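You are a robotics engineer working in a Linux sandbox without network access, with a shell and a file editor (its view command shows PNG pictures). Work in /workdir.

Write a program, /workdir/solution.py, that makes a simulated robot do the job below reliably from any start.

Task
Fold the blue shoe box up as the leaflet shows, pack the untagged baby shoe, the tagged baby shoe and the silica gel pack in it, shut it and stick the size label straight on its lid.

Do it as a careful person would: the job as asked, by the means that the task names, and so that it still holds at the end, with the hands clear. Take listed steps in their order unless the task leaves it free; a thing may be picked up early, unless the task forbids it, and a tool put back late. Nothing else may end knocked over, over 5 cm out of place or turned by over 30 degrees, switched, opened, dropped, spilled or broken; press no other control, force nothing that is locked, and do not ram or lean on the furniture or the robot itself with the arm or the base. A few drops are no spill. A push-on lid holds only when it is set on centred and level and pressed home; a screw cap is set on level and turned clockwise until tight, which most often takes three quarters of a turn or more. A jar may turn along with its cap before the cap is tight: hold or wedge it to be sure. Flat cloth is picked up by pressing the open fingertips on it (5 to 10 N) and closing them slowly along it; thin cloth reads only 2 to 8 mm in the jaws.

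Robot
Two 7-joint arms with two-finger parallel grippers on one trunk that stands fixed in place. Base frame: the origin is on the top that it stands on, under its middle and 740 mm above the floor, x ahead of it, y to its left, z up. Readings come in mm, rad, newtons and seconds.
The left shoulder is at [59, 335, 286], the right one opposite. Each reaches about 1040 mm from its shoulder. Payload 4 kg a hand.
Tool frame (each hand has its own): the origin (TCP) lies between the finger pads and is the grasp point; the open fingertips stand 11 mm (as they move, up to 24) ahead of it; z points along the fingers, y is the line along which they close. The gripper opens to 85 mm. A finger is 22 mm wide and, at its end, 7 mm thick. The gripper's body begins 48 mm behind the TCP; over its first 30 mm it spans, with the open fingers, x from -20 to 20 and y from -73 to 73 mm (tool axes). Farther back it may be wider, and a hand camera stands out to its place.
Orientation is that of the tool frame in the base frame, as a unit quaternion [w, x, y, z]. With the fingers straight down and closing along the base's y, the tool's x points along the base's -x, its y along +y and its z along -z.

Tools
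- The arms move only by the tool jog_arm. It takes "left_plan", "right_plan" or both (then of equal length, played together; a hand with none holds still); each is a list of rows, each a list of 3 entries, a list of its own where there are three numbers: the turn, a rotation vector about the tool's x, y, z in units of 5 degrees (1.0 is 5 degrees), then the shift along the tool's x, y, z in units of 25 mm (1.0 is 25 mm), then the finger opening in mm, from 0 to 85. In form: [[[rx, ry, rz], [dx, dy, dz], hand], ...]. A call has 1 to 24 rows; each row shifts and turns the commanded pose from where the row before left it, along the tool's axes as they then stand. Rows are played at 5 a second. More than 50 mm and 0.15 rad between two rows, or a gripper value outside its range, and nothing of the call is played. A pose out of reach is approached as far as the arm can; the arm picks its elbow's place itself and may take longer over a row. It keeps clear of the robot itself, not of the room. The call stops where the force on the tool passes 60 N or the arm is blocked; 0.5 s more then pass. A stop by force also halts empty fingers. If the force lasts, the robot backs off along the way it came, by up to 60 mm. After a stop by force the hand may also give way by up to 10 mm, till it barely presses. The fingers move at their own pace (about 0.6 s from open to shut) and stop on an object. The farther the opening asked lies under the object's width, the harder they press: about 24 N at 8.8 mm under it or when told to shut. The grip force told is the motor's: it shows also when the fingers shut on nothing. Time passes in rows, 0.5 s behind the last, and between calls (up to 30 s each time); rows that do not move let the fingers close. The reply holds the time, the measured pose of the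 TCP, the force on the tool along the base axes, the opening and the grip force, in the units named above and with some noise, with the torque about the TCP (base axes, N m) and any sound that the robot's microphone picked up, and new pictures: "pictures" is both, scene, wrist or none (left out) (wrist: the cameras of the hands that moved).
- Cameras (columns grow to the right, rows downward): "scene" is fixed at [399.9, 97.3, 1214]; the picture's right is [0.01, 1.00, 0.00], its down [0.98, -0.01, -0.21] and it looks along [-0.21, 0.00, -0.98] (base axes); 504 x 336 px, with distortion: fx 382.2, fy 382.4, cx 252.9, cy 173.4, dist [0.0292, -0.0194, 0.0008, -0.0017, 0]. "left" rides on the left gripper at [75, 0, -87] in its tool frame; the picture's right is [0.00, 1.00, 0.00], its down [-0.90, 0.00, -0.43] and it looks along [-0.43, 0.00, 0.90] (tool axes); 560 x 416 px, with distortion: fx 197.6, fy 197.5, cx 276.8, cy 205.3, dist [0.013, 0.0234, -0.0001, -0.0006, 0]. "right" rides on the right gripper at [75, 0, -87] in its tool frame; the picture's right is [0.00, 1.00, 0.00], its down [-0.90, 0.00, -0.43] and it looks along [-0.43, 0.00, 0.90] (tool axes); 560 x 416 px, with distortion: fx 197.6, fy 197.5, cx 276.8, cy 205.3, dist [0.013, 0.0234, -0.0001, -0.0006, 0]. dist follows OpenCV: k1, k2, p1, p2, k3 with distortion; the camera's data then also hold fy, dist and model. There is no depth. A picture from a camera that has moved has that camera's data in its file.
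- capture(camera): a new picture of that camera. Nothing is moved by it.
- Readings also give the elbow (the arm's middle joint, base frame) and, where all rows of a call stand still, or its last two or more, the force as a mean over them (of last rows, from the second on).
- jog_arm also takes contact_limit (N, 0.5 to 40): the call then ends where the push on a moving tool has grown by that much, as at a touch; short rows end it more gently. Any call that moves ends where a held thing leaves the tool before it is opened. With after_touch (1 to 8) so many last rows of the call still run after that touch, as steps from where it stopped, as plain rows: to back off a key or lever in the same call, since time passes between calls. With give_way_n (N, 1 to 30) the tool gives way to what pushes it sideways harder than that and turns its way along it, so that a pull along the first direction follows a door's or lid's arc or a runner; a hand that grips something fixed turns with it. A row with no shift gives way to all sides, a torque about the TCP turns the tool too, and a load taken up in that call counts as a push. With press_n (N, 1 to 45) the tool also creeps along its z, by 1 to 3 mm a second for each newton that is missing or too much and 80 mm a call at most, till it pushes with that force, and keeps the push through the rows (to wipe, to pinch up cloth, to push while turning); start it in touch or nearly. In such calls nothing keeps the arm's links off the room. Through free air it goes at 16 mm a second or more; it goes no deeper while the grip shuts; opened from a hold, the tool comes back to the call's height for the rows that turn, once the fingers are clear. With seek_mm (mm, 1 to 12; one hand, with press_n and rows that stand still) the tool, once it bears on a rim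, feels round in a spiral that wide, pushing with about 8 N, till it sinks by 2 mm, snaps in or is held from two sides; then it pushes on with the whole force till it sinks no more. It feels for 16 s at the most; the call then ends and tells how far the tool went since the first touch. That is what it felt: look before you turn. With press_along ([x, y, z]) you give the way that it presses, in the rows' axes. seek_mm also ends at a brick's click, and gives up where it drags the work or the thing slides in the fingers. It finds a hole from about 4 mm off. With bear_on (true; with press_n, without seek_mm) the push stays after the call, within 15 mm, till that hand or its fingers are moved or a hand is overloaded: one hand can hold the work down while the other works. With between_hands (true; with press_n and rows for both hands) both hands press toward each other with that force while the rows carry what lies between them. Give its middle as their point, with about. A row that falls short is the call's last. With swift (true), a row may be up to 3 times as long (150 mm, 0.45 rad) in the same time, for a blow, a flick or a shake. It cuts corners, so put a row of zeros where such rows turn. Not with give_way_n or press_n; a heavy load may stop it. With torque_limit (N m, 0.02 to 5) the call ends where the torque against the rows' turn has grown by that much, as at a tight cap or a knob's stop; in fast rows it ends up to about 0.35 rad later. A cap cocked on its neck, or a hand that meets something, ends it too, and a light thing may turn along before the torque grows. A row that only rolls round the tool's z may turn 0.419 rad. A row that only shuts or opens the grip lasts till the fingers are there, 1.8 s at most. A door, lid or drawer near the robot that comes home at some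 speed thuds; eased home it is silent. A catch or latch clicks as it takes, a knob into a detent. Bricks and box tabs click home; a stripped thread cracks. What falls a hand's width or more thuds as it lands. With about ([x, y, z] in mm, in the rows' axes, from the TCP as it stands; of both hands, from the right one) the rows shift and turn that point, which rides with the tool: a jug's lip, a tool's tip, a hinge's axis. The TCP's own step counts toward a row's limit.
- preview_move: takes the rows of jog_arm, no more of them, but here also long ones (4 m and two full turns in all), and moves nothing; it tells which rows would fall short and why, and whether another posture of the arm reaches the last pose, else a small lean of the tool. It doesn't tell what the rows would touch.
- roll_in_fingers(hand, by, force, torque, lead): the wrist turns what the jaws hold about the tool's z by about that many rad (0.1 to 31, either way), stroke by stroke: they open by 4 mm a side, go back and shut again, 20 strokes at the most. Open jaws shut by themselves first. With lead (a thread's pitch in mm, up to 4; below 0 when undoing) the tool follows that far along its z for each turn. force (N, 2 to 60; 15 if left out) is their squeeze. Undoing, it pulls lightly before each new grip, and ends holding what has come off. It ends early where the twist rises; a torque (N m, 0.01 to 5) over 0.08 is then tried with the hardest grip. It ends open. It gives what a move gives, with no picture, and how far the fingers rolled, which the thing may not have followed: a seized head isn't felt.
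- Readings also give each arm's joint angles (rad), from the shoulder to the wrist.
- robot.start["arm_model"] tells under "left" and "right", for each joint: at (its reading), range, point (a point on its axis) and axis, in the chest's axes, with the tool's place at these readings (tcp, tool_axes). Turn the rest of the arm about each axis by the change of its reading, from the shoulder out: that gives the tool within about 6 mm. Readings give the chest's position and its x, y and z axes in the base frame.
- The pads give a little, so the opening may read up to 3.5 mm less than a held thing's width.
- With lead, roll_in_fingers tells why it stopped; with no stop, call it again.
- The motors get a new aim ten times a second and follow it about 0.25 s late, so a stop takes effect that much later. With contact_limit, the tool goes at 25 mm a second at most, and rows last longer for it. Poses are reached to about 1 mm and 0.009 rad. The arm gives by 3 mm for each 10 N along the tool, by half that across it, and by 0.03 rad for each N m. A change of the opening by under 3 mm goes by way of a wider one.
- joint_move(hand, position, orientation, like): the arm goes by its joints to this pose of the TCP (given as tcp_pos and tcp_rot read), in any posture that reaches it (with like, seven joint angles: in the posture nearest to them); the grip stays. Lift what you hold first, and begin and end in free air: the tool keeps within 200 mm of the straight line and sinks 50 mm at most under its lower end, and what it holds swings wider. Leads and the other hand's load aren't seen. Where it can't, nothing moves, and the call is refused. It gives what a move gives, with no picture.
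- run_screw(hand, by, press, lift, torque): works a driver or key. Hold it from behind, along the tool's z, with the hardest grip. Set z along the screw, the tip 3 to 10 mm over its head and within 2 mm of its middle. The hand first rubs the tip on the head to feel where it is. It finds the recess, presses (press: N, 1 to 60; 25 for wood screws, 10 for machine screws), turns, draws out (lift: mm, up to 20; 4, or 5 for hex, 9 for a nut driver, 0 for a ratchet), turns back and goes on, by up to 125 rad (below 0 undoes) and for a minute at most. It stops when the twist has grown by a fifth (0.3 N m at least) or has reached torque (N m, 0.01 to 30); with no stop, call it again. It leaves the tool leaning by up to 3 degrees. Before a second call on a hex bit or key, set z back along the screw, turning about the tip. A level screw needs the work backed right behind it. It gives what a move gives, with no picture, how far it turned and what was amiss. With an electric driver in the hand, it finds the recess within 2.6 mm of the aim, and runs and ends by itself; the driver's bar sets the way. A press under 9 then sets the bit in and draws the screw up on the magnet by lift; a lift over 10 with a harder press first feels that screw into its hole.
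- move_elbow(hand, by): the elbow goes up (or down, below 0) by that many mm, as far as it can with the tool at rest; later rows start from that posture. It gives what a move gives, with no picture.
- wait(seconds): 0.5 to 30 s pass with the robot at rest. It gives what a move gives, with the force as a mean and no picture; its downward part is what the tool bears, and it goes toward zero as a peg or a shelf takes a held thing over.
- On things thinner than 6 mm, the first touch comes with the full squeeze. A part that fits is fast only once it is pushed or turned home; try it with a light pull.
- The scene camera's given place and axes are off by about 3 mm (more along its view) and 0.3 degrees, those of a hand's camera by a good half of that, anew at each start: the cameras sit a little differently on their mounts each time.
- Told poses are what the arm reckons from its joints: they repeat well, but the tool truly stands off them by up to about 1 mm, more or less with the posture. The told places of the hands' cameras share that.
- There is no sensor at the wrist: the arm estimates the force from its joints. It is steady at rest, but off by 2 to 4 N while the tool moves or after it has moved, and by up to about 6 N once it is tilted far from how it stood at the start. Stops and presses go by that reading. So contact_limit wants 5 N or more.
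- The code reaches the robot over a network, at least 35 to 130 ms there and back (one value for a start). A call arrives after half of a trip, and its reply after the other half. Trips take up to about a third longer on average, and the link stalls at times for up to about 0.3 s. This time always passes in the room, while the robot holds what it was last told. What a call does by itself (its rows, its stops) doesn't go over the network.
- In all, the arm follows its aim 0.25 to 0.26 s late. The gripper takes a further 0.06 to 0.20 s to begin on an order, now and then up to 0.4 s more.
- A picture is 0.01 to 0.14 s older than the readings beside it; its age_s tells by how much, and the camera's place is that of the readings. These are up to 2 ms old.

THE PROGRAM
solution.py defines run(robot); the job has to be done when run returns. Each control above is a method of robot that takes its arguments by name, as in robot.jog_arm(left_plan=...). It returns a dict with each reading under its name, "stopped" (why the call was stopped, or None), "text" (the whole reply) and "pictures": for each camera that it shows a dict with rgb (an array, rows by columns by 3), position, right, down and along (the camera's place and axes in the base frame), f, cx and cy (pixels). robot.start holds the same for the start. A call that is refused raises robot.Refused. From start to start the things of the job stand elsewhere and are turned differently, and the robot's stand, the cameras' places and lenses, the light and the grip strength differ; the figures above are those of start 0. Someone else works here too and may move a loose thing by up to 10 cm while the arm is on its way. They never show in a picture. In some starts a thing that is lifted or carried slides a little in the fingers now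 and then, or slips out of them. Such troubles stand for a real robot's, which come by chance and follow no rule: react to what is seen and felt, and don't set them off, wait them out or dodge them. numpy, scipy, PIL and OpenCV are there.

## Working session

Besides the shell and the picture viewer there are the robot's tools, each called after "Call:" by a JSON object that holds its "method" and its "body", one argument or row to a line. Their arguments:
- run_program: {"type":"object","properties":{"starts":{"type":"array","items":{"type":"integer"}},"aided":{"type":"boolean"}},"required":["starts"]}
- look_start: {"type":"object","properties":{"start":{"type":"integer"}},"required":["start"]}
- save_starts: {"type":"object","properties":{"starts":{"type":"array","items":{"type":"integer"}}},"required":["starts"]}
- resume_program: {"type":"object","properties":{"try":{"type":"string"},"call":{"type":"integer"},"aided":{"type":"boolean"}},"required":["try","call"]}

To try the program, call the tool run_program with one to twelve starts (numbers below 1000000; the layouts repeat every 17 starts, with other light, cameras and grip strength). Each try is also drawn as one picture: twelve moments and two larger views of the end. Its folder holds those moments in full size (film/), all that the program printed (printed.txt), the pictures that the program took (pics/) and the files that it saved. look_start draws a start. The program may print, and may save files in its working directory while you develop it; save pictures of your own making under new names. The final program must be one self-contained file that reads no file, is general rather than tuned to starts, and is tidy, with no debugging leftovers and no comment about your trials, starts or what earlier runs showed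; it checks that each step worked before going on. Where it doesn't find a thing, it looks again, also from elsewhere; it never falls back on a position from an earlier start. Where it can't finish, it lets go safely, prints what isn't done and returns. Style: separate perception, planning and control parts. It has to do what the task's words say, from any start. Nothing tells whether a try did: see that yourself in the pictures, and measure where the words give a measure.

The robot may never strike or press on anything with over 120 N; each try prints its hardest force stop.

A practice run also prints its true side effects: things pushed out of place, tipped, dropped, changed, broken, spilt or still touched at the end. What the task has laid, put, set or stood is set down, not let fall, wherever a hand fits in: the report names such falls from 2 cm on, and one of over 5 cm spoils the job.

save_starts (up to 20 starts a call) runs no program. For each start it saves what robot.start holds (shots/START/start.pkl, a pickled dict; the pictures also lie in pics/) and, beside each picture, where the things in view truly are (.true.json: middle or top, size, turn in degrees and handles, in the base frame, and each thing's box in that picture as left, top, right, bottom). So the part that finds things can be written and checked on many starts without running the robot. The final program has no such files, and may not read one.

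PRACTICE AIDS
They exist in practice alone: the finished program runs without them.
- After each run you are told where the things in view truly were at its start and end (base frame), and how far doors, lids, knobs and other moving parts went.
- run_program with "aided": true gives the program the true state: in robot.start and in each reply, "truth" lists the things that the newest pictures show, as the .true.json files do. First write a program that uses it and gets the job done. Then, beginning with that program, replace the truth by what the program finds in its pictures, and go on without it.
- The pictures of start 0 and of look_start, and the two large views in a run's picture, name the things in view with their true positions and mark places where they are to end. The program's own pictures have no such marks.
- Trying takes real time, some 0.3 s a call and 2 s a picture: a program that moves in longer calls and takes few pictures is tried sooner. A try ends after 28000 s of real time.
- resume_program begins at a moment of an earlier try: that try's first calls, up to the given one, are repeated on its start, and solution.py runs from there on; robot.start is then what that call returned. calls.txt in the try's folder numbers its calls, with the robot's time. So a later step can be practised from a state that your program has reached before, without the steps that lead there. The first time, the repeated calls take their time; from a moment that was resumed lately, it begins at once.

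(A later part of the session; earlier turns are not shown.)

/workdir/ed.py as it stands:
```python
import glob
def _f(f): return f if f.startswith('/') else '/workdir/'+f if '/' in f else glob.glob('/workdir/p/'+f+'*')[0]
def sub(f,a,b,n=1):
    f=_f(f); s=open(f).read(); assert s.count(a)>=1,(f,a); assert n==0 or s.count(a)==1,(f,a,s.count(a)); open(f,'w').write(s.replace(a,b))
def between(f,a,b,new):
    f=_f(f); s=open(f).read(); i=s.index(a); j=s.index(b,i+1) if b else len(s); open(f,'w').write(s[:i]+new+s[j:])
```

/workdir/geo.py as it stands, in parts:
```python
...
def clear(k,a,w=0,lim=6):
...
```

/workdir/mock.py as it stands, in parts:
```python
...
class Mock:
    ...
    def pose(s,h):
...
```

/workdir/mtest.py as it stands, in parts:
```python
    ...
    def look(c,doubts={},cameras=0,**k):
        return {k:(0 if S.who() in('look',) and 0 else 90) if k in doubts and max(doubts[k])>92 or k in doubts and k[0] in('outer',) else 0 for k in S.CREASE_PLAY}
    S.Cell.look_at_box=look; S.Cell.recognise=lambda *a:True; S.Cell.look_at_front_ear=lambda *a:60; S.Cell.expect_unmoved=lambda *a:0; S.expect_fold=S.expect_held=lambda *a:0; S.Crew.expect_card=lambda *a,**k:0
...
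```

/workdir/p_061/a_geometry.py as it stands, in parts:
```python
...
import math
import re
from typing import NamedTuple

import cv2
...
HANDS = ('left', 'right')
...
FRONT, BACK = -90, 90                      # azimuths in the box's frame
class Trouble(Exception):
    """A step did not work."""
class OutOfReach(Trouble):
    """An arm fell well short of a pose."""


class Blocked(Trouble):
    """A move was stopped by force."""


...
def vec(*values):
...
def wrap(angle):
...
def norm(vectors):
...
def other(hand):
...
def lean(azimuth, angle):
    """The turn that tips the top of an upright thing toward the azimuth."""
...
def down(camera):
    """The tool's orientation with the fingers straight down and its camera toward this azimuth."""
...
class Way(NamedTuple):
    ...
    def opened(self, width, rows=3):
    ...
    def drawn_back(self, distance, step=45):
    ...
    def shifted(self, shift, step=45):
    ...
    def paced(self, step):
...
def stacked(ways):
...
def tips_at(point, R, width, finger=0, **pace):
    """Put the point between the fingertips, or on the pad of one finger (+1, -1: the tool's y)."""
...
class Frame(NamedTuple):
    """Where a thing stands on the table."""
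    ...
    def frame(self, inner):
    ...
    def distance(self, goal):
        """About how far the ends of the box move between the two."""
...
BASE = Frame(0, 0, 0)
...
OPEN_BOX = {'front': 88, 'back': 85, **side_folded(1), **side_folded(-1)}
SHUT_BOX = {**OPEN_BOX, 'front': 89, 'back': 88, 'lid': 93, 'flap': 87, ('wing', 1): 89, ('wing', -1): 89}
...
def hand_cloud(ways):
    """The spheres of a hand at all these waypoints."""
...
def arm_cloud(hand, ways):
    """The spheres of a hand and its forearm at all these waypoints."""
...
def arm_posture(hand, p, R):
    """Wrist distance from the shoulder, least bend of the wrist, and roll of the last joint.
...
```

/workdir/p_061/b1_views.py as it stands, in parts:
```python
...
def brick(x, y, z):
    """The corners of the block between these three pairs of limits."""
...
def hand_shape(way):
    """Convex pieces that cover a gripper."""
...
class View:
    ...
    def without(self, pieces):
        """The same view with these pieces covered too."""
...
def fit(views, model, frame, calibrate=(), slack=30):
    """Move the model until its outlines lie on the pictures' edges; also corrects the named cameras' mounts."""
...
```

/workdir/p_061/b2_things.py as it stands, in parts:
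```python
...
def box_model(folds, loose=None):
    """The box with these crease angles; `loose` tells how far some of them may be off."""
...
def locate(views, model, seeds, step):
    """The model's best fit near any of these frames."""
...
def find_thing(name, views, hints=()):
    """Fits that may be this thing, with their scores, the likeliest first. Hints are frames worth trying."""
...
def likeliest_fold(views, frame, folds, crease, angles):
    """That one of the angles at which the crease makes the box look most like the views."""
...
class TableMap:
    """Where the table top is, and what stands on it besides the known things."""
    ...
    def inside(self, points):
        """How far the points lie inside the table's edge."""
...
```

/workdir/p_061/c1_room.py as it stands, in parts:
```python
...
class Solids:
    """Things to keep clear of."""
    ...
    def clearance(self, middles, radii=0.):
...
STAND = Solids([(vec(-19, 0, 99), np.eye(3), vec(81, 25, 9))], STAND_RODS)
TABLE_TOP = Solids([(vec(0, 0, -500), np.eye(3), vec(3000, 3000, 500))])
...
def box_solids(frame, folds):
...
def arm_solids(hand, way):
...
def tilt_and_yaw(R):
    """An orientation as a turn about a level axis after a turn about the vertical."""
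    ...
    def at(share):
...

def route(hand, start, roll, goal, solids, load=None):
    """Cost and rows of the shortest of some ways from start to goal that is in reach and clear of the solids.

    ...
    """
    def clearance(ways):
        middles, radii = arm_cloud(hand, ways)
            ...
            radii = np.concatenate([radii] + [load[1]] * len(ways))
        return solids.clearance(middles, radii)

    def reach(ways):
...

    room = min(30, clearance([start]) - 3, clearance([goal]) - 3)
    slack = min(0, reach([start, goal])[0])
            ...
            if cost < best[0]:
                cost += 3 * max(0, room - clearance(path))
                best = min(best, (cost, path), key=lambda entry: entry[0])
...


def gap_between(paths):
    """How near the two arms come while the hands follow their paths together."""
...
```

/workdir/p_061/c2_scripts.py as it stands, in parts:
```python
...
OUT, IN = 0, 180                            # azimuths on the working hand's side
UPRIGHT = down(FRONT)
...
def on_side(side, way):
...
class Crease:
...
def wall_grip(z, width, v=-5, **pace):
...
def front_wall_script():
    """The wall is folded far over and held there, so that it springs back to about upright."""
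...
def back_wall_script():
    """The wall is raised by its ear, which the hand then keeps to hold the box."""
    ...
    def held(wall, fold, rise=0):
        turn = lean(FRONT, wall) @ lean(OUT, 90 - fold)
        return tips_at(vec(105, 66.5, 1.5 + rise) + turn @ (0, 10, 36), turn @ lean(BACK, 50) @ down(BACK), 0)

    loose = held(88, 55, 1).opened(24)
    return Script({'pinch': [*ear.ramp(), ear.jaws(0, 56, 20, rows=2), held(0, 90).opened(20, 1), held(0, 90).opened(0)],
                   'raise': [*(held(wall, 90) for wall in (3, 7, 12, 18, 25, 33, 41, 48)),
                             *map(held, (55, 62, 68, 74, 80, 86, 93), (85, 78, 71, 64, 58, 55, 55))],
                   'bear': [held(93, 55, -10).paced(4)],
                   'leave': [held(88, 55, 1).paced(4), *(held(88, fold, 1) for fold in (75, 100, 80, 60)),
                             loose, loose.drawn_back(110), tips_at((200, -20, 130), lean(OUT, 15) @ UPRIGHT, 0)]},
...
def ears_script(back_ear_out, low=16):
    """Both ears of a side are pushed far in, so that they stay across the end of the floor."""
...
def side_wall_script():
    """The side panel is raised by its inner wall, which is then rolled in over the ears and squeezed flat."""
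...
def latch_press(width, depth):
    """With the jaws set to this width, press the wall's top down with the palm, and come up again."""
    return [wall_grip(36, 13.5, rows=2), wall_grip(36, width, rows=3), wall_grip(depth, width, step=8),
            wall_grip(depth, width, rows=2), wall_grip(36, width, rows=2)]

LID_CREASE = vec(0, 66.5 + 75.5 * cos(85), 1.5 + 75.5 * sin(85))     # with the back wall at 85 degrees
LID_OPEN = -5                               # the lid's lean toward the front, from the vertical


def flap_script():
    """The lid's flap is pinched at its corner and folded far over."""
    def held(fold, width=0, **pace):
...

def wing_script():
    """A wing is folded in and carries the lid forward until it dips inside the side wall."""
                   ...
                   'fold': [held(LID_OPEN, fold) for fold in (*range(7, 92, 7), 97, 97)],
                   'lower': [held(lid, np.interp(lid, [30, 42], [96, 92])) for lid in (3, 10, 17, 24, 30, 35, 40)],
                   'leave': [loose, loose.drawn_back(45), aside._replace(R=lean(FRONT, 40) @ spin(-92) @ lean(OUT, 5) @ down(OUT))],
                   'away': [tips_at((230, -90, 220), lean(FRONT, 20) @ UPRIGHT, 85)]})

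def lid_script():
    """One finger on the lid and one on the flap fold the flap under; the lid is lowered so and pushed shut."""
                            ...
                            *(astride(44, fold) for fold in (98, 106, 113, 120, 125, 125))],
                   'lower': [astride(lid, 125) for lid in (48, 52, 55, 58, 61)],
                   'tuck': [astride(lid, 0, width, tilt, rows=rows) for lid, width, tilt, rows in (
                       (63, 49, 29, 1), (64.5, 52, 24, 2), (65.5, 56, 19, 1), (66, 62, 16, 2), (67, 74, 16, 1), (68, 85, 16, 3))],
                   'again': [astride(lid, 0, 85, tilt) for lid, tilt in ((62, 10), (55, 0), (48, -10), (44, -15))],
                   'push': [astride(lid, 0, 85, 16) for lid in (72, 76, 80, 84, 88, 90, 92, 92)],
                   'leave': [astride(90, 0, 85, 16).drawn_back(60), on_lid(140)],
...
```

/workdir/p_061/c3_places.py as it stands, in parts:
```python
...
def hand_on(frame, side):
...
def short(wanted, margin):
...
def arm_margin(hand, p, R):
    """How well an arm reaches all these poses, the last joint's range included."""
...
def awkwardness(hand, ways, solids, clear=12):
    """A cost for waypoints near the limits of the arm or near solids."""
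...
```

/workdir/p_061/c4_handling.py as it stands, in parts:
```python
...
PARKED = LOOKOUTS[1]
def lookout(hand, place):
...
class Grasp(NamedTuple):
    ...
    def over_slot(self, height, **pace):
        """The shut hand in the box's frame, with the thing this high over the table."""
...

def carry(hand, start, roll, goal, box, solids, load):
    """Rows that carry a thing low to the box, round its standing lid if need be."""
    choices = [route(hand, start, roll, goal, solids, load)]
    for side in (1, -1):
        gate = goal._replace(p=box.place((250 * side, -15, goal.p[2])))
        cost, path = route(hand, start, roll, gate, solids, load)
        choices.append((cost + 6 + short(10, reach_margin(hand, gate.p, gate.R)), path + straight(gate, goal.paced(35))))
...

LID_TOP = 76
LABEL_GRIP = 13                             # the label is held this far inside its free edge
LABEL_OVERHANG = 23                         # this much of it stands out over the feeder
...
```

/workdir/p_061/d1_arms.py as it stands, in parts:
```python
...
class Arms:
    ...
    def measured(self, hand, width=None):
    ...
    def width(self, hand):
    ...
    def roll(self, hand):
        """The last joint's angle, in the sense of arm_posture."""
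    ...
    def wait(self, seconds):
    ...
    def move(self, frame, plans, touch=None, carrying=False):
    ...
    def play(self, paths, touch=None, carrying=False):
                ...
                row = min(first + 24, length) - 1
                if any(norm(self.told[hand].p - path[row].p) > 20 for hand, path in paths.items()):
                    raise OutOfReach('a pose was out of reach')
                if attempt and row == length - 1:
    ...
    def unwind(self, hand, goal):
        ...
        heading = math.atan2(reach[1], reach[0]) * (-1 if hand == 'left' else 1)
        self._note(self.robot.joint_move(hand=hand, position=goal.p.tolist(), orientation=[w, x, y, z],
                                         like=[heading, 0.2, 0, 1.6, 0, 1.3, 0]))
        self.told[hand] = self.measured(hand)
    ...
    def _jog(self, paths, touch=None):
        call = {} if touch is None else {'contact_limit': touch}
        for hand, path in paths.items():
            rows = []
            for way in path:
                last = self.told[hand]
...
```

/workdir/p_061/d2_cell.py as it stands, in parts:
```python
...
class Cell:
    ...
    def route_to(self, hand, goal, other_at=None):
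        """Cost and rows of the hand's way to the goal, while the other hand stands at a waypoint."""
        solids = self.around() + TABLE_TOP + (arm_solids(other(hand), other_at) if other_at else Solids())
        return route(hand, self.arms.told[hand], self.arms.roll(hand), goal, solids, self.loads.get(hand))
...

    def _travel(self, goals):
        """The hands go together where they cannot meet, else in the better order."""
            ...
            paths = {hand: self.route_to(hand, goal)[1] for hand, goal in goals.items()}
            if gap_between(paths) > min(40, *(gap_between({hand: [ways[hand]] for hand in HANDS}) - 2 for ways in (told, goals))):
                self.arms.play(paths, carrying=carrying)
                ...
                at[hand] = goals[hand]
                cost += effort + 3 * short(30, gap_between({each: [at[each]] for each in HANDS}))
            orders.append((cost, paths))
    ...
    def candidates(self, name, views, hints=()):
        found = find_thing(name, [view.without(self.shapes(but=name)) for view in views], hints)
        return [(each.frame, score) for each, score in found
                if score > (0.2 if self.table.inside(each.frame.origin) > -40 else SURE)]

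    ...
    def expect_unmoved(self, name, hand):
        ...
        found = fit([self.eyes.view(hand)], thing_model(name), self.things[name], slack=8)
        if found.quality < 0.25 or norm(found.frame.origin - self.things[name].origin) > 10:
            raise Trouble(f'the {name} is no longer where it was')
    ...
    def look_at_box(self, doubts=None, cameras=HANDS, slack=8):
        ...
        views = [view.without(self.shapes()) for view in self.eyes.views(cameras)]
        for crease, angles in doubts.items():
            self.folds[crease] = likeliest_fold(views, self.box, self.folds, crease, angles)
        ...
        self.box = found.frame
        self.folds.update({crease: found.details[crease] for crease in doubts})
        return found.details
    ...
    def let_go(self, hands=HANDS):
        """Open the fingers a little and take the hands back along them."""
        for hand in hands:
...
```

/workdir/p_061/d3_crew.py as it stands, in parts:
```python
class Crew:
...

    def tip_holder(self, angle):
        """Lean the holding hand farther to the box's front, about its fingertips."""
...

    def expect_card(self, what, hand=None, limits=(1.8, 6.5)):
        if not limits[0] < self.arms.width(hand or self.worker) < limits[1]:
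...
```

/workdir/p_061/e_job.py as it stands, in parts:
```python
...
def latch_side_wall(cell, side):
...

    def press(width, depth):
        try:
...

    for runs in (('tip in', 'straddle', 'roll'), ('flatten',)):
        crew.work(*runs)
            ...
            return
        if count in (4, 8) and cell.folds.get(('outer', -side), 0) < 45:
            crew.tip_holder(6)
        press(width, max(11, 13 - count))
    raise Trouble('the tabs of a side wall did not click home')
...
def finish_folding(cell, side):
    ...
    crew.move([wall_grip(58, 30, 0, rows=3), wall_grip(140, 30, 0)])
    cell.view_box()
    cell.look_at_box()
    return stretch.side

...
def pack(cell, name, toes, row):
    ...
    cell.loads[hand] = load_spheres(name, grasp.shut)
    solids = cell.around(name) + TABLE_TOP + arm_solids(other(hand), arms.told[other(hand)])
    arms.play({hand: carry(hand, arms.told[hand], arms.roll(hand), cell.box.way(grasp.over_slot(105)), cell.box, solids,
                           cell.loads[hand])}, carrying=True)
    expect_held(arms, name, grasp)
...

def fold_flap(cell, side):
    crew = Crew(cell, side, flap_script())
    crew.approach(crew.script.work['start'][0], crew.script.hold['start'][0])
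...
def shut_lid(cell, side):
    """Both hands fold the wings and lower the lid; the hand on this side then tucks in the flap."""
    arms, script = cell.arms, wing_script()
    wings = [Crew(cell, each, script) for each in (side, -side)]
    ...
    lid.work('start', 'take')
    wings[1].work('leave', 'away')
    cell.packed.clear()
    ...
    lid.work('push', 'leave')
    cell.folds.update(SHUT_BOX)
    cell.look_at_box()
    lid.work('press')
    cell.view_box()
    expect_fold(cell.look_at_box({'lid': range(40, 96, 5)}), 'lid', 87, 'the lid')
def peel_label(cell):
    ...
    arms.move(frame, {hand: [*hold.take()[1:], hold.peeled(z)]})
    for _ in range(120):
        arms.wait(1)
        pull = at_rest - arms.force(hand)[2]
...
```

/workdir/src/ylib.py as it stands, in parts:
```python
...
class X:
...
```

```bash
cd /workdir; head -16 p/a_geometry.py; cat > e1.py <<'E'
from ed import *
# back wall
sub('c2',"turn @ (0, 10, 36)","turn @ (0, 6.5, 36)")
sub('c2',"loose = held(88, 55, 1).opened(24)","loose = held(88, 55, 3).opened(24)")
sub('c2',"(55, 62, 68, 74, 80, 86, 93)","(55, 62, 68, 74, 79, 85, 90)")
sub('c2',"held(93, 55, -10)","held(90, 55, -9)")
sub('c2',"[held(88, 55, 1).paced(4), *(held(88, fold, 1) for","[held(88, 55, 3).paced(4), *(held(88, fold, 3) for")
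between('d3',"    def tip_holder","    def expect_card",'''    def regrip(self):
        """The holding hand opens a little and shuts again, so that what it holds can settle."""
        way = self.arms.told[self.holder]
        self.arms.move(BASE, {self.holder: [way.opened(9), way.opened(0)]})

''')
between('e_',"    def press(width, depth):","    for runs in",'''    def press(width, depth, regrip=False):
        with suppress(Blocked):
            crew.move(latch_press(width, depth))
            if regrip:
                crew.regrip()
        crew.move([wall_grip(36, width, rows=2)])

''')
sub('e_','''        if count in (4, 8) and cell.folds.get(('outer', -side), 0) < 45:
            crew.tip_holder(6)
        press(width, max(11, 13 - count))''','''        press(width, max(11, 13 - count), regrip=count % 3 == 2 and cell.folds.get(('outer', -side), 0) < 45)''')
sub('c2','''press the wall's top down with the palm, and come up again."""''','''press the wall's top down with the palm."""''')
sub('c2','''wall_grip(depth, width, step=8),
            wall_grip(depth, width, rows=2), wall_grip(36, width, rows=2)]''','''wall_grip(depth, width, step=8),
            wall_grip(depth, width)]''')
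sub('a_',"import re\n","import re\nfrom contextlib import suppress\n")
# lid lean
sub('c2',"LID_OPEN = -5                               # the lid's lean toward the front, from the vertical","LID_OPEN = -5                               # the open lid's usual lean toward the front, from the vertical")
s=open('p/c2_scripts.py').read(); i=s.index('def flap_script'); s=s[:i]+s[i:].replace('LID_OPEN','slant').replace('def flap_script()','def flap_script(slant=LID_OPEN)').replace('def wing_script()','def wing_script(slant=LID_OPEN)'); open('p/c2_scripts.py','w').write(s)
sub('c2',"for lid in (3, 10, 17, 24, 30, 35, 40)],","for lid in (*np.arange(slant + 8, 27, 7), 30, 35, 40)],")
sub('e_',"    cell.view_box()\n    cell.look_at_box()\n    return stretch.side","    cell.view_box()\n    cell.look_at_box({'lid': range(-35, 16, 5)})\n    return stretch.side")
sub('e_',"def fold_flap(cell, side):\n    crew = Crew(cell, side, flap_script())",'''def lid_slant(cell):
    """How the open lid leans, which is as usual unless its crease is seen to be bent."""
    return LID_OPEN + cell.folds['lid'] * (abs(cell.folds['lid']) > 5)


def fold_flap(cell, side):
    crew = Crew(cell, side, flap_script(lid_slant(cell)))''')
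sub('e_',"cell.arms, wing_script()","cell.arms, wing_script(lid_slant(cell))")
# lid backstop
sub('c2',"(48, 52, 55, 58, 61)]","(48, 52, 56, 59, 62, 64)]")
sub('c2',"(63, 49, 29, 1), (64.5, 52, 24, 2), (65.5, 56, 19, 1), (66, 62, 16, 2), (67, 74, 16, 1), (68, 85, 16, 3))]","(66, 49, 30, 1), (67.5, 52, 25, 2), (68.5, 56, 20, 1), (69, 62, 17, 2), (70, 74, 16, 1), (71, 85, 16, 3))]")
sub('c2',"for lid in (72, 76, 80, 84, 88, 90, 92, 92)]","for lid in (74, 77, 80, 84, 88, 90, 92, 92)]")
sub('c2',"((62, 10), (55, 0), (48, -10), (44, -15))","((64, 10), (56, 0), (48, -10), (44, -15))")
sub('c4',"LID_TOP = 76\n",'''def choose_backstop(box, side, around):
    """Waypoints (box's frame) that set the other hand's shut fingers behind the back wall while this side's shuts the lid."""
    hand, closer, script = hand_on(box, -side), hand_on(box, side), lid_script()
    solids = sum((arm_solids(closer, box.way(on_side(side, script.work[name][-1]))) for name in ('take', 'fold', 'push')), Solids())
    choices = []
    for camera, azimuth, tilt in itertools.product(range(0, 360, 30), (100, 120, 140, 160, 180), (25, 35, 45, 55)):
        R = lean(azimuth, tilt) @ down(camera)
        stop = tips_at((-10, 73.5 + 11 * abs(R[1, 0]) + 7 * abs(R[1, 1]), 56), R, 0, step=10)
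        ways = [on_side(side, way) for way in (stop.shifted((0, 25, 0)).drawn_back(70), stop.shifted((0, 18, 0)), stop)]
        placed = [box.way(way) for way in ways]
        choices.append((abs(tilt - 40) / 5 + awkwardness(hand, placed[:2], around, 14)
                        + short(80, solids.clearance(*arm_cloud(hand, placed))), ways))
    return min(choices, key=lambda choice: choice[0])[1]


LID_TOP = 76
''')
between('e_',"    wings[1].work('leave', 'away')","    cell.folds.update(SHUT_BOX)\n    cell.look_at_box()",'''    wings[1].work('leave')
    cell.packed.clear()
    cell.folds.update({'lid': 46, 'flap': 57, ('wing', 1): 89, ('wing', -1): 89})
    backstop = choose_backstop(cell.box, side, cell.around())
    cell.travel({lid.holder: cell.box.way(backstop[0])})
    arms.move(cell.box, {lid.holder: backstop})
    for _ in range(3):
        lid.work('fold', 'lower', 'tuck')
        cell.folds.update({**SHUT_BOX, 'lid': 70, 'flap': 78})
        if cell.look_at_box({'flap': (35, 45, 55, 65, 100), 'lid': range(62, 83, 4)})['flap'] > 82:
            break
        lid.work('again')
    else:
        raise Trouble("the lid's flap did not go in behind the front wall")
    lid.work('push', 'leave')
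    arms.move(cell.box, {lid.holder: backstop[::-1]})
    cell.view_box()
''')
sub('c2',''' @ down(OUT))],
                   'away': [tips_at((230, -90, 220), lean(FRONT, 20) @ UPRIGHT, 85)]})''',''' @ down(OUT))]})''')
sub('e_',"    lid.work('press')\n","    lid.approach(lid.script.work['press'][-1])\n    lid.work('press')\n")
# second look at the doubts
between('d2',"        for crease, angles in doubts.items():","        self.folds.update({crease: found",'''        for _ in range(2):
            for crease, angles in doubts.items():
                self.folds[crease] = likeliest_fold(views, self.box, self.folds, crease, angles)
            model = box_model(self.folds, CREASE_PLAY)
            found = locate(views, model, [self.box], slack) if slack > 8 else fit(views, model, self.box, slack=slack)
            if found.quality < 0.55:
                missing = {*HANDS, 'scene'} - {view.camera for view in views}
                views += [view.without(self.shapes()) for view in self.eyes.views(missing)]
                seeds = [self.box.frame(Frame(*shift)) for shift in itertools.product((-70, 0, 70), (-70, 0, 70), (-15, 0, 15))]
                found = max(fit(views, model, self.box, slack=slack), locate(views, model, seeds, 24),
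                            key=lambda each: each.quality * each.support)
            if found.quality < 0.4:
                raise Trouble('the box was lost from sight')
            moved, self.box = self.box.distance(found.frame), found.frame
            if moved < 15 or not doubts:
                break
''')
# routes
sub('c1',"def route(hand, start, roll, goal, solids, load=None):","def route(hand, start, roll, goal, solids, other_arm, load=None):")
sub('c1',"    def clearance(ways):","    def clearances(ways):")
sub('c1',"        return solids.clearance(middles, radii)\n","        return vec(solids.clearance(middles, radii), other_arm.clearance(middles, radii))\n")
sub('c1',"    room = min(30, clearance([start]) - 3, clearance([goal]) - 3)","    room = np.min([(30, 75), clearances([start]) - 3, clearances([goal]) - 3], 0)")
sub('c1',"cost += 3 * max(0, room - clearance(path))","cost += np.maximum(0, room - clearances(path)) @ (3, 1.2)")
sub('c4',"def carry(hand, start, roll, goal, box, solids, load):","def carry(hand, start, roll, goal, box, solids, other_arm, load):")
sub('c4',"route(hand, start, roll, goal, solids, load)","route(hand, start, roll, goal, solids, other_arm, load)")
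sub('c4',"route(hand, start, roll, gate, solids, load)","route(hand, start, roll, gate, solids, other_arm, load)")
sub('e_','''    solids = cell.around(name) + TABLE_TOP + arm_solids(other(hand), arms.told[other(hand)])
    arms.play({hand: carry(hand, arms.told[hand], arms.roll(hand), cell.box.way(grasp.over_slot(105)), cell.box, solids,
                           cell.loads[hand])}, carrying=True)''','''    solids = cell.around(name) + TABLE_TOP, arm_solids(other(hand), arms.told[other(hand)])
    arms.play({hand: carry(hand, arms.told[hand], arms.roll(hand), cell.box.way(grasp.over_slot(105)), cell.box, *solids,
                           cell.loads[hand])}, carrying=True)''')
between('d2',"        solids = self.around() + TABLE_TOP + (arm_solids","    def _travel",'''        other_arm = arm_solids(other(hand), other_at) if other_at else Solids()
        return route(hand, self.arms.told[hand], self.arms.roll(hand), goal, self.around() + TABLE_TOP, other_arm,
                     self.loads.get(hand))

    def travel(self, goals):
        """Take the hands through free air to these waypoints.

        A hand that falls short lets the other one go first. If that does not help, the arms begin afresh.
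        """
        try:
            return self._travel(goals)
        except OutOfReach as trouble:
            order = sorted(goals, key=lambda hand: hand == trouble.hand)
        try:
            for hand in order:
                self._travel({hand: goals[hand]})
        except OutOfReach:
            for hand in goals:
                self.arms.unwind(hand, lookout(hand, PARKED))
            self._travel(goals)

''')
sub('d2',"if gap_between(paths) > min(40,","if gap_between(paths) > min(60,")
sub('d2',"3 * short(30, gap_between({each: [at[each]] for each in HANDS}))","2 * short(75, gap_between({each: [at[each]] for each in HANDS}))")
sub('a_','''    """An arm fell well short of a pose."""
''','''    """An arm fell well short of a pose."""

    def __init__(self, hand):
        super().__init__(f'a pose was out of reach of the {hand} hand')
        self.hand = hand
''')
sub('d1','''                if any(norm(self.told[hand].p - path[row].p) > 20 for hand, path in paths.items()):
                    raise OutOfReach('a pose was out of reach')''','''                for hand, path in paths.items():
                    if norm(self.told[hand].p - path[row].p) > 20:
                        raise OutOfReach(hand)''')
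sub('d1','''        self._note(self.robot.joint_move(hand=hand, position=goal.p.tolist(), orientation=[w, x, y, z],
                                         like=[heading, 0.2, 0, 1.6, 0, 1.3, 0]))''','''        with suppress(self.robot.Refused):
            self._note(self.robot.joint_move(hand=hand, position=goal.p.tolist(), orientation=[w, x, y, z],
                                             like=[heading, 0.2, 0, 1.6, 0, 1.3, 0]))''')
# search in single views
sub('d2','''        found = find_thing(name, [view.without(self.shapes(but=name)) for view in views], hints)
        return [(each.frame, score) for each, score in found
                if score > (0.2 if self.table.inside(each.frame.origin) > -40 else SURE)]''','''        """Frames where the thing may be, with their scores, the likeliest first."""
        views = [view.without(self.shapes(but=name)) for view in views]
        found = find_thing(name, views, hints)
        for view in reversed(views[-8:]) if len(views) > 1 else ():
            if all(score < 0.6 for _, score in found):
                found = sorted(found + find_thing(name, [view]), key=lambda entry: -entry[1])
        return [(each.frame, score) for each, score in found
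                if score > (0.2 if self.table.inside(each.frame.origin) > -40 else SURE)]''')
sub('d2',"found.quality < 0.25 or","found.quality < 0.45 or")
# peel, let go
sub('e_','''    for _ in range(120):
        arms.wait(1)''','''    for count in range(200):
        arms.wait(1 if count < 20 or z > 92 else 4)''')
between('d2','        """Open the fingers a little and take',None,'''        """Open the fingers, at first only a little, and take the hands back along them."""
        for hand in hands:
            self.loads.pop(hand, None)
            way = self.arms.measured(hand, min(85., self.arms.width(hand) + 18))
            if way.p[2] < 280:
                wide = way.drawn_back(15).opened(min(85., way.width + 35))
                back = wide.drawn_back(50, step=15)
                with suppress(Trouble):
                    self.arms.move(BASE, {hand: [way.opened(way.width), wide, back, back.shifted((0, 0, 60), step=20)]}, touch=20)
''')
E
python3 e1.py; python3 build.py; sed -i "s/return {k:(0 if/c.folds.setdefault('lid',0); return {k:(0 if/" mtest.py; cat > t5.py <<'E'
import sys; sys.path.insert(0,"/workdir")
from rp import *
import re
for r in sorted(glob.glob('/workdir/runs/06[01]_*')):
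    if not os.path.exists(r+'/state9.z'): continue
    d=pickle.loads(zlib.decompress(open(r+'/state9.z','rb').read())); B=Frame(*d['box']); side=d['job']['lid_side']
    TM=TableMap.__new__(TableMap); TM.edges=d['table'][0]; TM.gaps=[g*1. for g in d['table'][1]]
    folds={**OPEN_BOX,'lid':46,'flap':57,('wing',1):89,('wing',-1):89}
    ar=roomof({k:Frame(*f) for k,f in d['things'].items()},TM)+STAND+box_solids(B,folds)
    t=time.time(); ways=choose_backstop(B,side,ar); h=hand_on(B,-side); P=[B.way(w) for w in ways]; sc=lid_script()
    R=on_side(side,ways[-1]).R; tilt,cam=tilt_and_yaw(R)
    print(r[-11:],vec(*B).round(),h,'tilt',np.degrees(norm(tilt)).round(),'az',np.degrees(np.arctan2(-R[1,2],-R[0,2])).round(),'cam',round(cam),'arm %.0f'%arm_margin(h,*stacked(P)),vec(*arm_posture(h,P[-1].p,P[-1].R)).round(),'clear',[round(ar.clearance(*hand_cloud([p]))) for p in P],'gap',[round(gap_between({h:P[-1:],other(h):[B.way(on_side(side,sc.work[n][-1]))]})) for n in ('take','fold','lower','tuck','push','leave')],'%.1fs'%(time.time()-t))
E
python3 t5.py
```

```text
"""Fold the shoe box, pack two baby shoes and a silica gel pack in it, shut it and label it.

Parts: geometry and models, perception, planning, control, and the job itself.
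Lengths are in mm, angles in degrees, forces in N.

The box's frame has its origin in the middle of the floor panel; u runs along the box, v toward the
lid. A side of the box is +1 or -1, the sign of u.
"""
import copy
import itertools
import math
import re
from typing import NamedTuple

import cv2
import numpy as np
2453 lines
060_start20 [ 294. -123.  101.] left tilt 35.0 az 100.0 cam 150 arm 142 [470.  36. -97.] clear [37, 20, 2] gap [43, 72, 85, 82, 81, 111] 0.7s
060_start21 [295. 131.  80.] right tilt 45.0 az 100.0 cam 150 arm 161 [477.  37.  87.] clear [27, 20, 2] gap [60, 81, 91, 87, 81, 125] 0.6s
060_start23 [296. 124.  80.] right tilt 35.0 az 100.0 cam 150 arm 141 [469.  36.  97.] clear [38, 20, 2] gap [43, 72, 85, 82, 81, 111] 0.6s
060_start25 [295. 124.  80.] right tilt 45.0 az 100.0 cam 150 arm 162 [470.  37.  86.] clear [12, 18, 2] gap [60, 81, 91, 87, 81, 125] 0.6s
060_start29 [294. 124.  80.] right tilt 35.0 az 100.0 cam 150 arm 141 [465.  35.  97.] clear [34, 20, 2] gap [43, 72, 85, 82, 81, 111] 0.6s
060_start32 [ 294. -124.  100.] left tilt 35.0 az 100.0 cam 150 arm 141 [465.  35. -97.] clear [34, 20, 2] gap [43, 72, 85, 82, 81, 111] 0.6s
061_start19 [ 297. -123.  100.] left tilt 45.0 az 100.0 cam 150 arm 162 [469.  36. -86.] clear [12, 17, 2] gap [60, 81, 91, 87, 81, 125] 0.7s
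061_start23 [295. 123.  80.] right tilt 35.0 az 100.0 cam 150 arm 141 [464.  35.  97.] clear [34, 20, 2] gap [43, 72, 85, 82, 81, 111] 0.6s
061_start24 [297. 124.  80.] right tilt 35.0 az 100.0 cam 150 arm 141 [467.  35.  97.] clear [37, 20, 2] gap [43, 72, 85, 82, 81, 111] 0.6s
061_start25 [294. 123.  80.] right tilt 45.0 az 100.0 cam 150 arm 162 [472.  37.  86.] clear [12, 19, 2] gap [60, 81, 91, 87, 81, 125] 0.6s
061_start27 [ 310. -247.  130.] left tilt 45.0 az 180.0 cam -150 arm 177 [450.  -8. -66.] clear [35, 6, -8] gap [49, 51, 60, 56, 56, 63] 0.7s
061_start28 [ 295. -125.  100.] left tilt 45.0 az 100.0 cam 150 arm 162 [471.  37. -86.] clear [24, 18, 2] gap [60, 81, 91, 87, 81, 125] 0.7s
061_start30 [ 294. -125.  100.] left tilt 45.0 az 100.0 cam 150 arm 162 [471.  37. -86.] clear [24, 18, 2] gap [60, 81, 91, 87, 81, 125] 0.7s
061_start34 [297. 125.  79.] right tilt 45.0 az 100.0 cam 150 arm 162 [474.  37.  86.] clear [27, 20, 2] gap [60, 81, 91, 87, 81, 125] 0.6s
061_start49 [ 295. -124.  100.] left tilt 35.0 az 100.0 cam 150 arm 141 [467.  36. -97.] clear [36, 20, 2] gap [43, 72, 85, 82, 81, 111] 0.7s
```

```bash
cd /workdir; cat > t4.py <<'E'
import sys; sys.path.insert(0,"/workdir")
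from rp import *
for r in ('061_start23','061_start27'):
    r='/workdir/runs/'+r
    d=pickle.loads(zlib.decompress(open(r+'/state9.z','rb').read())); B=Frame(*d['box']); side=d['job']['lid_side']
    folds={**OPEN_BOX,'lid':46,'flap':57,('wing',1):89,('wing',-1):89}; bs=box_solids(B,folds); h=hand_on(B,-side); sc=lid_script(); out=[]
    for cam,az,tilt in itertools.product(range(0,360,30),(120,140,160,180),(25,35,45,55)):
        R=lean(az,tilt)@down(cam); stop=tips_at((-20,73.5+11*abs(R[1,0])+7*abs(R[1,1]),56),R,0); P=B.way(on_side(side,stop))
        pts=np.vstack([np.vstack([p*s+q*(1-s) for p in piece for q in piece for s in (0,.25,.5)]) for piece in hand_shape(P)]+[brick((20,112),(-26,26),(-128,-72))@P.R.T+P.p])
        row=(cam,az,tilt,round(arm_margin(h,*stacked([P]))),round(STAND.clearance(*arm_cloud(h,[P]))),round(bs.clearance(*hand_cloud([P]))),round(bs.clearance(pts)),round(TABLE_TOP.clearance(*hand_cloud([P]))),[round(gap_between({h:[P],other(h):[B.way(on_side(side,sc.work[n][-1]))]})) for n in ('take','push')])
        if row[3]>20 and row[4]>40 and row[5]>-10 and min(row[-1])>45: out.append(row)
    print(r); [print(o) for o in sorted(out,key=lambda o:-o[5]-o[-1][0]/10)[:22]]
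E
python3 t4.py
```

```text
/workdir/runs/061_start23
(180, 160, 35, 40, 65, -5, -1, 53, [49, 72])
/workdir/runs/061_start27
(240, 180, 45, 155, 51, -2, -1, 50, [46, 67])
(210, 180, 45, 187, 53, -8, -1, 51, [58, 64])
```

```bash
cd /workdir; cat > t4.py <<'E'
import sys; sys.path.insert(0,"/workdir")
from rp import *
B=Frame(415,25,90); s=front_wall_script(); print('front',min(gap_between({'left':[B.way(w)],'right':[B.way(s.hold['press'][-1])]}) for w in s.ways()[0]))
s=back_wall_script(); print('back',min(gap_between({'left':[B.way(w)],'right':[B.way(s.hold['press'][-1])]}) for w in s.work['raise']+s.work['pinch']))
print('ears',min(gap_between({'left':[B.way(w)],'right':[B.way(on_side(-1,s.work['bear'][-1]))]}) for w in ears_script(True).ways()[0]+side_wall_script().ways()[0]))
for r in ('061_start23','061_start27'):
    r='/workdir/runs/'+r
    d=pickle.loads(zlib.decompress(open(r+'/state9.z','rb').read())); B=Frame(*d['box']); side=d['job']['lid_side']
    folds={**OPEN_BOX,'lid':46,'flap':57,('wing',1):89,('wing',-1):89}; bs=box_solids(B,folds); h=hand_on(B,-side); sc=lid_script(); out=[]
    for cam,az,tilt,z in itertools.product(range(0,360,20),(120,135,150,165,180),(35,45,55),(35,56)):
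        R=lean(az,tilt)@down(cam); stop=tips_at((-20,68.7+z*.087+11*abs(R[1,0])+7*abs(R[1,1]),z),R,0); P=B.way(on_side(side,stop))
        row=(cam,az,tilt,z,round(arm_margin(h,*stacked([P]))),round(STAND.clearance(*arm_cloud(h,[P]))),round(bs.clearance(*hand_cloud([P]))),round(TABLE_TOP.clearance(*hand_cloud([P]))),[round(gap_between({h:[P],other(h):[B.way(on_side(side,sc.work[n][-1]))]})) for n in ('take','push')])
        if row[4]>15 and row[5]>25 and row[6]>-6 and min(row[-1])>45 and row[7]>15: out.append(row)
    print(r); [print(o) for o in sorted(out,key=lambda o:-o[5]/3-o[-1][0])[:14]]
E
python3 t4.py
```

```text
front 32.249774461594725
back 46.508921121010886
ears 101.67112748646613
/workdir/runs/061_start23
(20, 150, 45, 35, 16, 39, -5, 29, [71, 83])
(200, 150, 45, 35, 16, 39, -5, 29, [71, 83])
(280, 150, 45, 35, 16, 38, 4, 29, [71, 87])
(280, 150, 45, 56, 16, 40, 4, 50, [65, 88])
(260, 150, 45, 35, 16, 39, 2, 29, [63, 90])
(20, 150, 45, 56, 16, 41, 1, 50, [61, 85])
(200, 150, 45, 56, 16, 41, 1, 50, [61, 85])
(220, 150, 45, 35, 16, 37, -1, 29, [62, 83])
(40, 150, 45, 35, 16, 36, -1, 29, [62, 83])
(200, 165, 35, 56, 35, 75, -2, 52, [49, 64])
(240, 150, 45, 35, 16, 38, 3, 29, [59, 87])
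(180, 150, 35, 56, 54, 55, -3, 52, [52, 75])
(280, 150, 35, 35, 52, 53, 3, 31, [52, 66])
(260, 150, 45, 56, 16, 41, 3, 50, [55, 86])
/workdir/runs/061_start27
(200, 165, 55, 56, 215, 35, -3, 43, [80, 85])
(240, 165, 55, 35, 141, 26, -3, 27, [74, 90])
(220, 165, 55, 56, 174, 32, 2, 49, [70, 86])
(200, 165, 45, 56, 177, 38, -2, 51, [65, 77])
(240, 180, 55, 56, 161, 39, -2, 49, [62, 77])
(220, 180, 45, 56, 188, 57, -5, 51, [55, 64])
(260, 180, 55, 56, 154, 39, -3, 48, [61, 84])
(240, 165, 45, 35, 105, 30, -5, 29, [58, 77])
(280, 165, 45, 56, 17, 26, -2, 50, [59, 82])
(220, 165, 45, 56, 137, 37, 1, 50, [54, 76])
(40, 180, 45, 56, 132, 31, -5, 51, [55, 64])
(240, 180, 45, 56, 155, 51, -2, 50, [46, 67])
(200, 165, 35, 56, 121, 40, -2, 52, [49, 64])
(240, 165, 45, 56, 97, 28, 2, 50, [49, 81])
```

```bash
cd /workdir; cat > e2.py <<'E'
from ed import *
between('c4',"def choose_backstop","LID_TOP = 76",'''def choose_backstop(box, folds, side, room):
    """Waypoints (box's frame) that set one hand's shut fingers behind the back wall while this side's hand shuts the lid."""
    hand, walls, script = hand_on(box, -side), box_solids(box, folds), lid_script()
    closer = arm_solids(other(hand), box.way(on_side(side, script.work['take'][-1])))
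    choices = []
    for camera, azimuth, tilt in itertools.product(range(0, 360, 20), (135, 150, 165, 180), (35, 45, 55)):
        R = lean(azimuth, tilt) @ down(camera)
        stop = tips_at((-20, 73.5 + 11 * abs(R[1, 0]) + 7 * abs(R[1, 1]), 56), R, 0, step=10)
        ways = [on_side(side, way) for way in (stop.shifted((0, 20, 0)).drawn_back(50), stop.shifted((0, 15, 0)), stop)]
        placed = [box.way(way) for way in ways]
        arm = arm_cloud(hand, placed)
        choices.append((short(40, arm_margin(hand, *stacked(placed))) + short(45, (room + STAND).clearance(*arm))
                        + 4 * short(0, walls.clearance(*arm)) + 1.5 * short(55, closer.clearance(*arm))
                        + abs(wrap(camera - IN)) / 20, ways))
    return min(choices, key=lambda choice: choice[0])[1]


''')
sub('e_',"choose_backstop(cell.box, side, cell.around())","choose_backstop(cell.box, cell.folds, side, cell.room())")
sub('./t5.py',"choose_backstop(B,side,ar)","choose_backstop(B,folds,side,roomof({k:Frame(*f) for k,f in d['things'].items()},TM))")
E
python3 e2.py; python3 t5.py | cut -c1-170; python3 build.py; python3 mtest.py 6 | tail -30 | cut -c1-200; awk '/^== 9/,/^== 10/' /tmp/log.txt | cut -c1-150
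```

```text
060_start20 [ 294. -123.  101.] left tilt 35.0 az 150.0 cam 180 arm 48 [313. -15. -49.] clear [39, 11, -4] gap [52, 67, 79, 73, 75, 80] 0.4s
060_start21 [295. 131.  80.] right tilt 35.0 az 150.0 cam 180 arm 52 [318. -14.  50.] clear [39, 11, -4] gap [52, 67, 79, 73, 75, 80] 0.4s
060_start23 [296. 124.  80.] right tilt 35.0 az 150.0 cam 180 arm 47 [313. -15.  49.] clear [39, 11, -4] gap [52, 67, 79, 73, 75, 80] 0.4s
060_start25 [295. 124.  80.] right tilt 35.0 az 150.0 cam 180 arm 45 [311. -15.  48.] clear [39, 11, -4] gap [52, 67, 79, 73, 75, 80] 0.4s
060_start29 [294. 124.  80.] right tilt 35.0 az 150.0 cam 180 arm 44 [310. -16.  48.] clear [39, 11, -4] gap [52, 67, 79, 73, 75, 80] 0.4s
060_start32 [ 294. -124.  100.] left tilt 35.0 az 150.0 cam -160 arm 44 [309. -16. -68.] clear [42, 15, 0] gap [45, 59, 75, 66, 71, 85] 0.4s
061_start19 [ 297. -123.  100.] left tilt 35.0 az 150.0 cam 20 arm 45 [311. -15. 112.] clear [42, 15, 0] gap [45, 59, 75, 66, 71, 85] 0.4s
061_start23 [295. 123.  80.] right tilt 35.0 az 150.0 cam 180 arm 43 [309. -16.  47.] clear [39, 11, -4] gap [52, 67, 79, 73, 75, 80] 0.4s
061_start24 [297. 124.  80.] right tilt 35.0 az 150.0 cam 180 arm 46 [312. -15.  48.] clear [39, 11, -4] gap [52, 67, 79, 73, 75, 80] 0.4s
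061_start25 [294. 123.  80.] right tilt 35.0 az 150.0 cam 180 arm 47 [312. -15.  49.] clear [39, 11, -4] gap [52, 67, 79, 73, 75, 80] 0.4s
061_start27 [ 310. -247.  130.] left tilt 45.0 az 180.0 cam -140 arm 176 [443.  -8. -74.] clear [26, 7, -5] gap [55, 58, 68, 62, 64, 68] 0.4s
061_start28 [ 295. -125.  100.] left tilt 35.0 az 150.0 cam 180 arm 46 [312. -15. -48.] clear [39, 11, -4] gap [52, 67, 79, 73, 75, 80] 0.4s
061_start30 [ 294. -125.  100.] left tilt 35.0 az 150.0 cam 180 arm 46 [312. -15. -48.] clear [39, 11, -4] gap [52, 67, 79, 73, 75, 80] 0.4s
061_start34 [297. 125.  79.] right tilt 35.0 az 150.0 cam 180 arm 49 [314. -15.  49.] clear [39, 11, -4] gap [52, 67, 79, 73, 75, 80] 0.4s
061_start49 [ 295. -124.  100.] left tilt 35.0 az 150.0 cam -160 arm 46 [312. -15. -69.] clear [41, 15, 0] gap [45, 59, 75, 66, 71, 85] 0.4s
2455 lines
end
6 robot 509s calls 205 cpu 17s
== 0 find the things call 0 t0
== 1 put the blank in reach call 7 t23
  PLAN choose_place (1, array([415., 175.,  90.])) 3s
  PLAN pushers [('left', array([140.  ,  10.  ,  21.14])), ('right', array([-140.  ,   10.  ,   21.14]))] 0s
  PLAN pushers [('left', array([140.  ,  10.  ,  21.14])), ('right', array([-140.  ,   10.  ,   21.14]))] 0s
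  PLAN pushers [('left', array([140.  ,  10.  ,  21.14])), ('right', array([-140.  ,   10.  ,   21.14]))] 0s
== 2 fold up the front and back walls call 16 t45
== 3 fold the first side wall call 44 t112
== 4 fold the second side wall call 69 t174
  PLAN choose_place (-1, []) 0s
== 5 set the box ready for packing call 97 t245
  PLAN choose_place (1, array([295., 125.,  80.])) 1s
  PLAN choose_packing (-1, {'untagged shoe': 1, 'tagged shoe': -1, 'silica gel pack': 0}) 1s
== 6 pack the untagged shoe call 103 t258
== 7 pack the tagged shoe call 112 t275
== 8 pack the silica gel pack call 123 t299
== 9 shut the box call 132 t316
== 10 stick the label on call 155 t386
  PLAN choose_label_hold (LabelHold(hand='left', camera=0, tilt=45), LabelHold(hand='left', camera=0, tilt=35), Frame(x=np.float64(20.0), y=np.float64(0.0), yaw=0.0)) 0s
  PLAN choose_label_hold (LabelHold(hand='left', camera=0, tilt=45), LabelHold(hand='left', camera=0, tilt=35), Frame(x=np.float64(20.0), y=np.float64(0.0), yaw=0.0)) 0s
== END call 237 t509
== 9 shut the box call 132 t316
   ! 133 ['click']
 133 t319 fold_flap> 15 r [178.   3. 321.] r-142 l [356. 220. 142.] r6
   ! 134 ['click']
 134 t321 fold_flap 7 l e[-3.48  2.43 -3.  ] F[ 0.  0. -4.] w0.0 r5
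   ! 135 ['click']
 135 t323 fold_flap 8 r e[-3.48  2.43 -3.  ] F[ 0.  0. -4.] w0.0 r-56
   ! 136 ['click']
   ! 137 ['click']
 137 t331 fold_flap 32 r e[-3.48  2.43 -3.  ] F[0. 0. 0.] w30.0 r-95
   ! 138 ['click']
 138 t332 fold_flap 5 l e[-3.48  2.43 -3.  ] F[0. 0. 0.] w23.0 r6
   ! 139 ['click']
 139 t335 shut_lid> 12 l [242. 324. 235.] r37 r [177. -43. 235.] r-167
   ! 140 ['click']
 140 t337 shut_lid 8 l e[-3.48  2.43 -3.  ] F[ 0.  0. -4.] w0.0 r34 r e[-3.48  2.43 -3.  ] F[ 0.  0. -4.] w0.0 r-167
   ! 141 ['click']
 141 t342 shut_lid 23 l e[-3.48  2.43 -3.  ] F[ 0.  0. -4.] w0.0 r3 r e[-3.48  2.43 -3.  ] F[ 0.  0. -4.] w0.0 r-27
  TIGHT shut_lid  left reach -10 at 4/8 [386. 205. 130.] [622. 113.   4.] roll 4 at 4
   ! 142 ['click']
 142 t344 shut_lid 8 l e[-3.48  2.43 -3.  ] F[0. 0. 0.] w20.0 r-2
   ! 143 ['click']
 143 t349 shut_lid 20 l e[-3.48  2.43 -3.  ] F[0. 0. 0.] w85.0 r158
   ! 144 ['click']
 144 t351 shut_lid 8 r e[-3.48  2.43 -3.  ] F[0. 0. 0.] w20.0 r-26
   ! 145 ['click']
   ! 146 ['click']
 146 t361 shut_lid> 43 r [165.  90. 117.] r65
   ! 147 ['click']
 147 t362 shut_lid 5 r e[-3.48  2.43 -3.  ] F[ 0.  0. -4.] w0.0 r48
   ! 148 ['click']
   ! 149 ['click']
 149 t368 shut_lid 27 l e[-3.48  2.43 -3.  ] F[0. 0. 0.] w85.0 r105
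   ! 150 ['click']
 150 t373 shut_lid 22 l e[-3.48  2.43 -3.  ] F[0. 0. 0.] w85.0 r28
   ! 151 ['click']
 151 t375 shut_lid 4 r e[-3.48  2.43 -3.  ] F[ 0.  0. -4.] w0.0 r65
   ! 152 ['click']
 152 t379 view_box> 17 l [352. 277. 241.] r11 r [297. -38. 241.] r84
   ! 153 ['click']
 153 t380 shut_lid> 5 l [339. 117. 171.] r28
   ! 154 ['click']
 154 t384 shut_lid 18 l e[-3.48  2.43 -3.  ] F[0. 0. 0.] w85.0 r28
   ! 155 ['click']
 155 t386 view_box> 5 l [352. 277. 241.] r11 r [297. -38. 241.] r84
  INBOX
== 10 stick the label on call 155 t386
```

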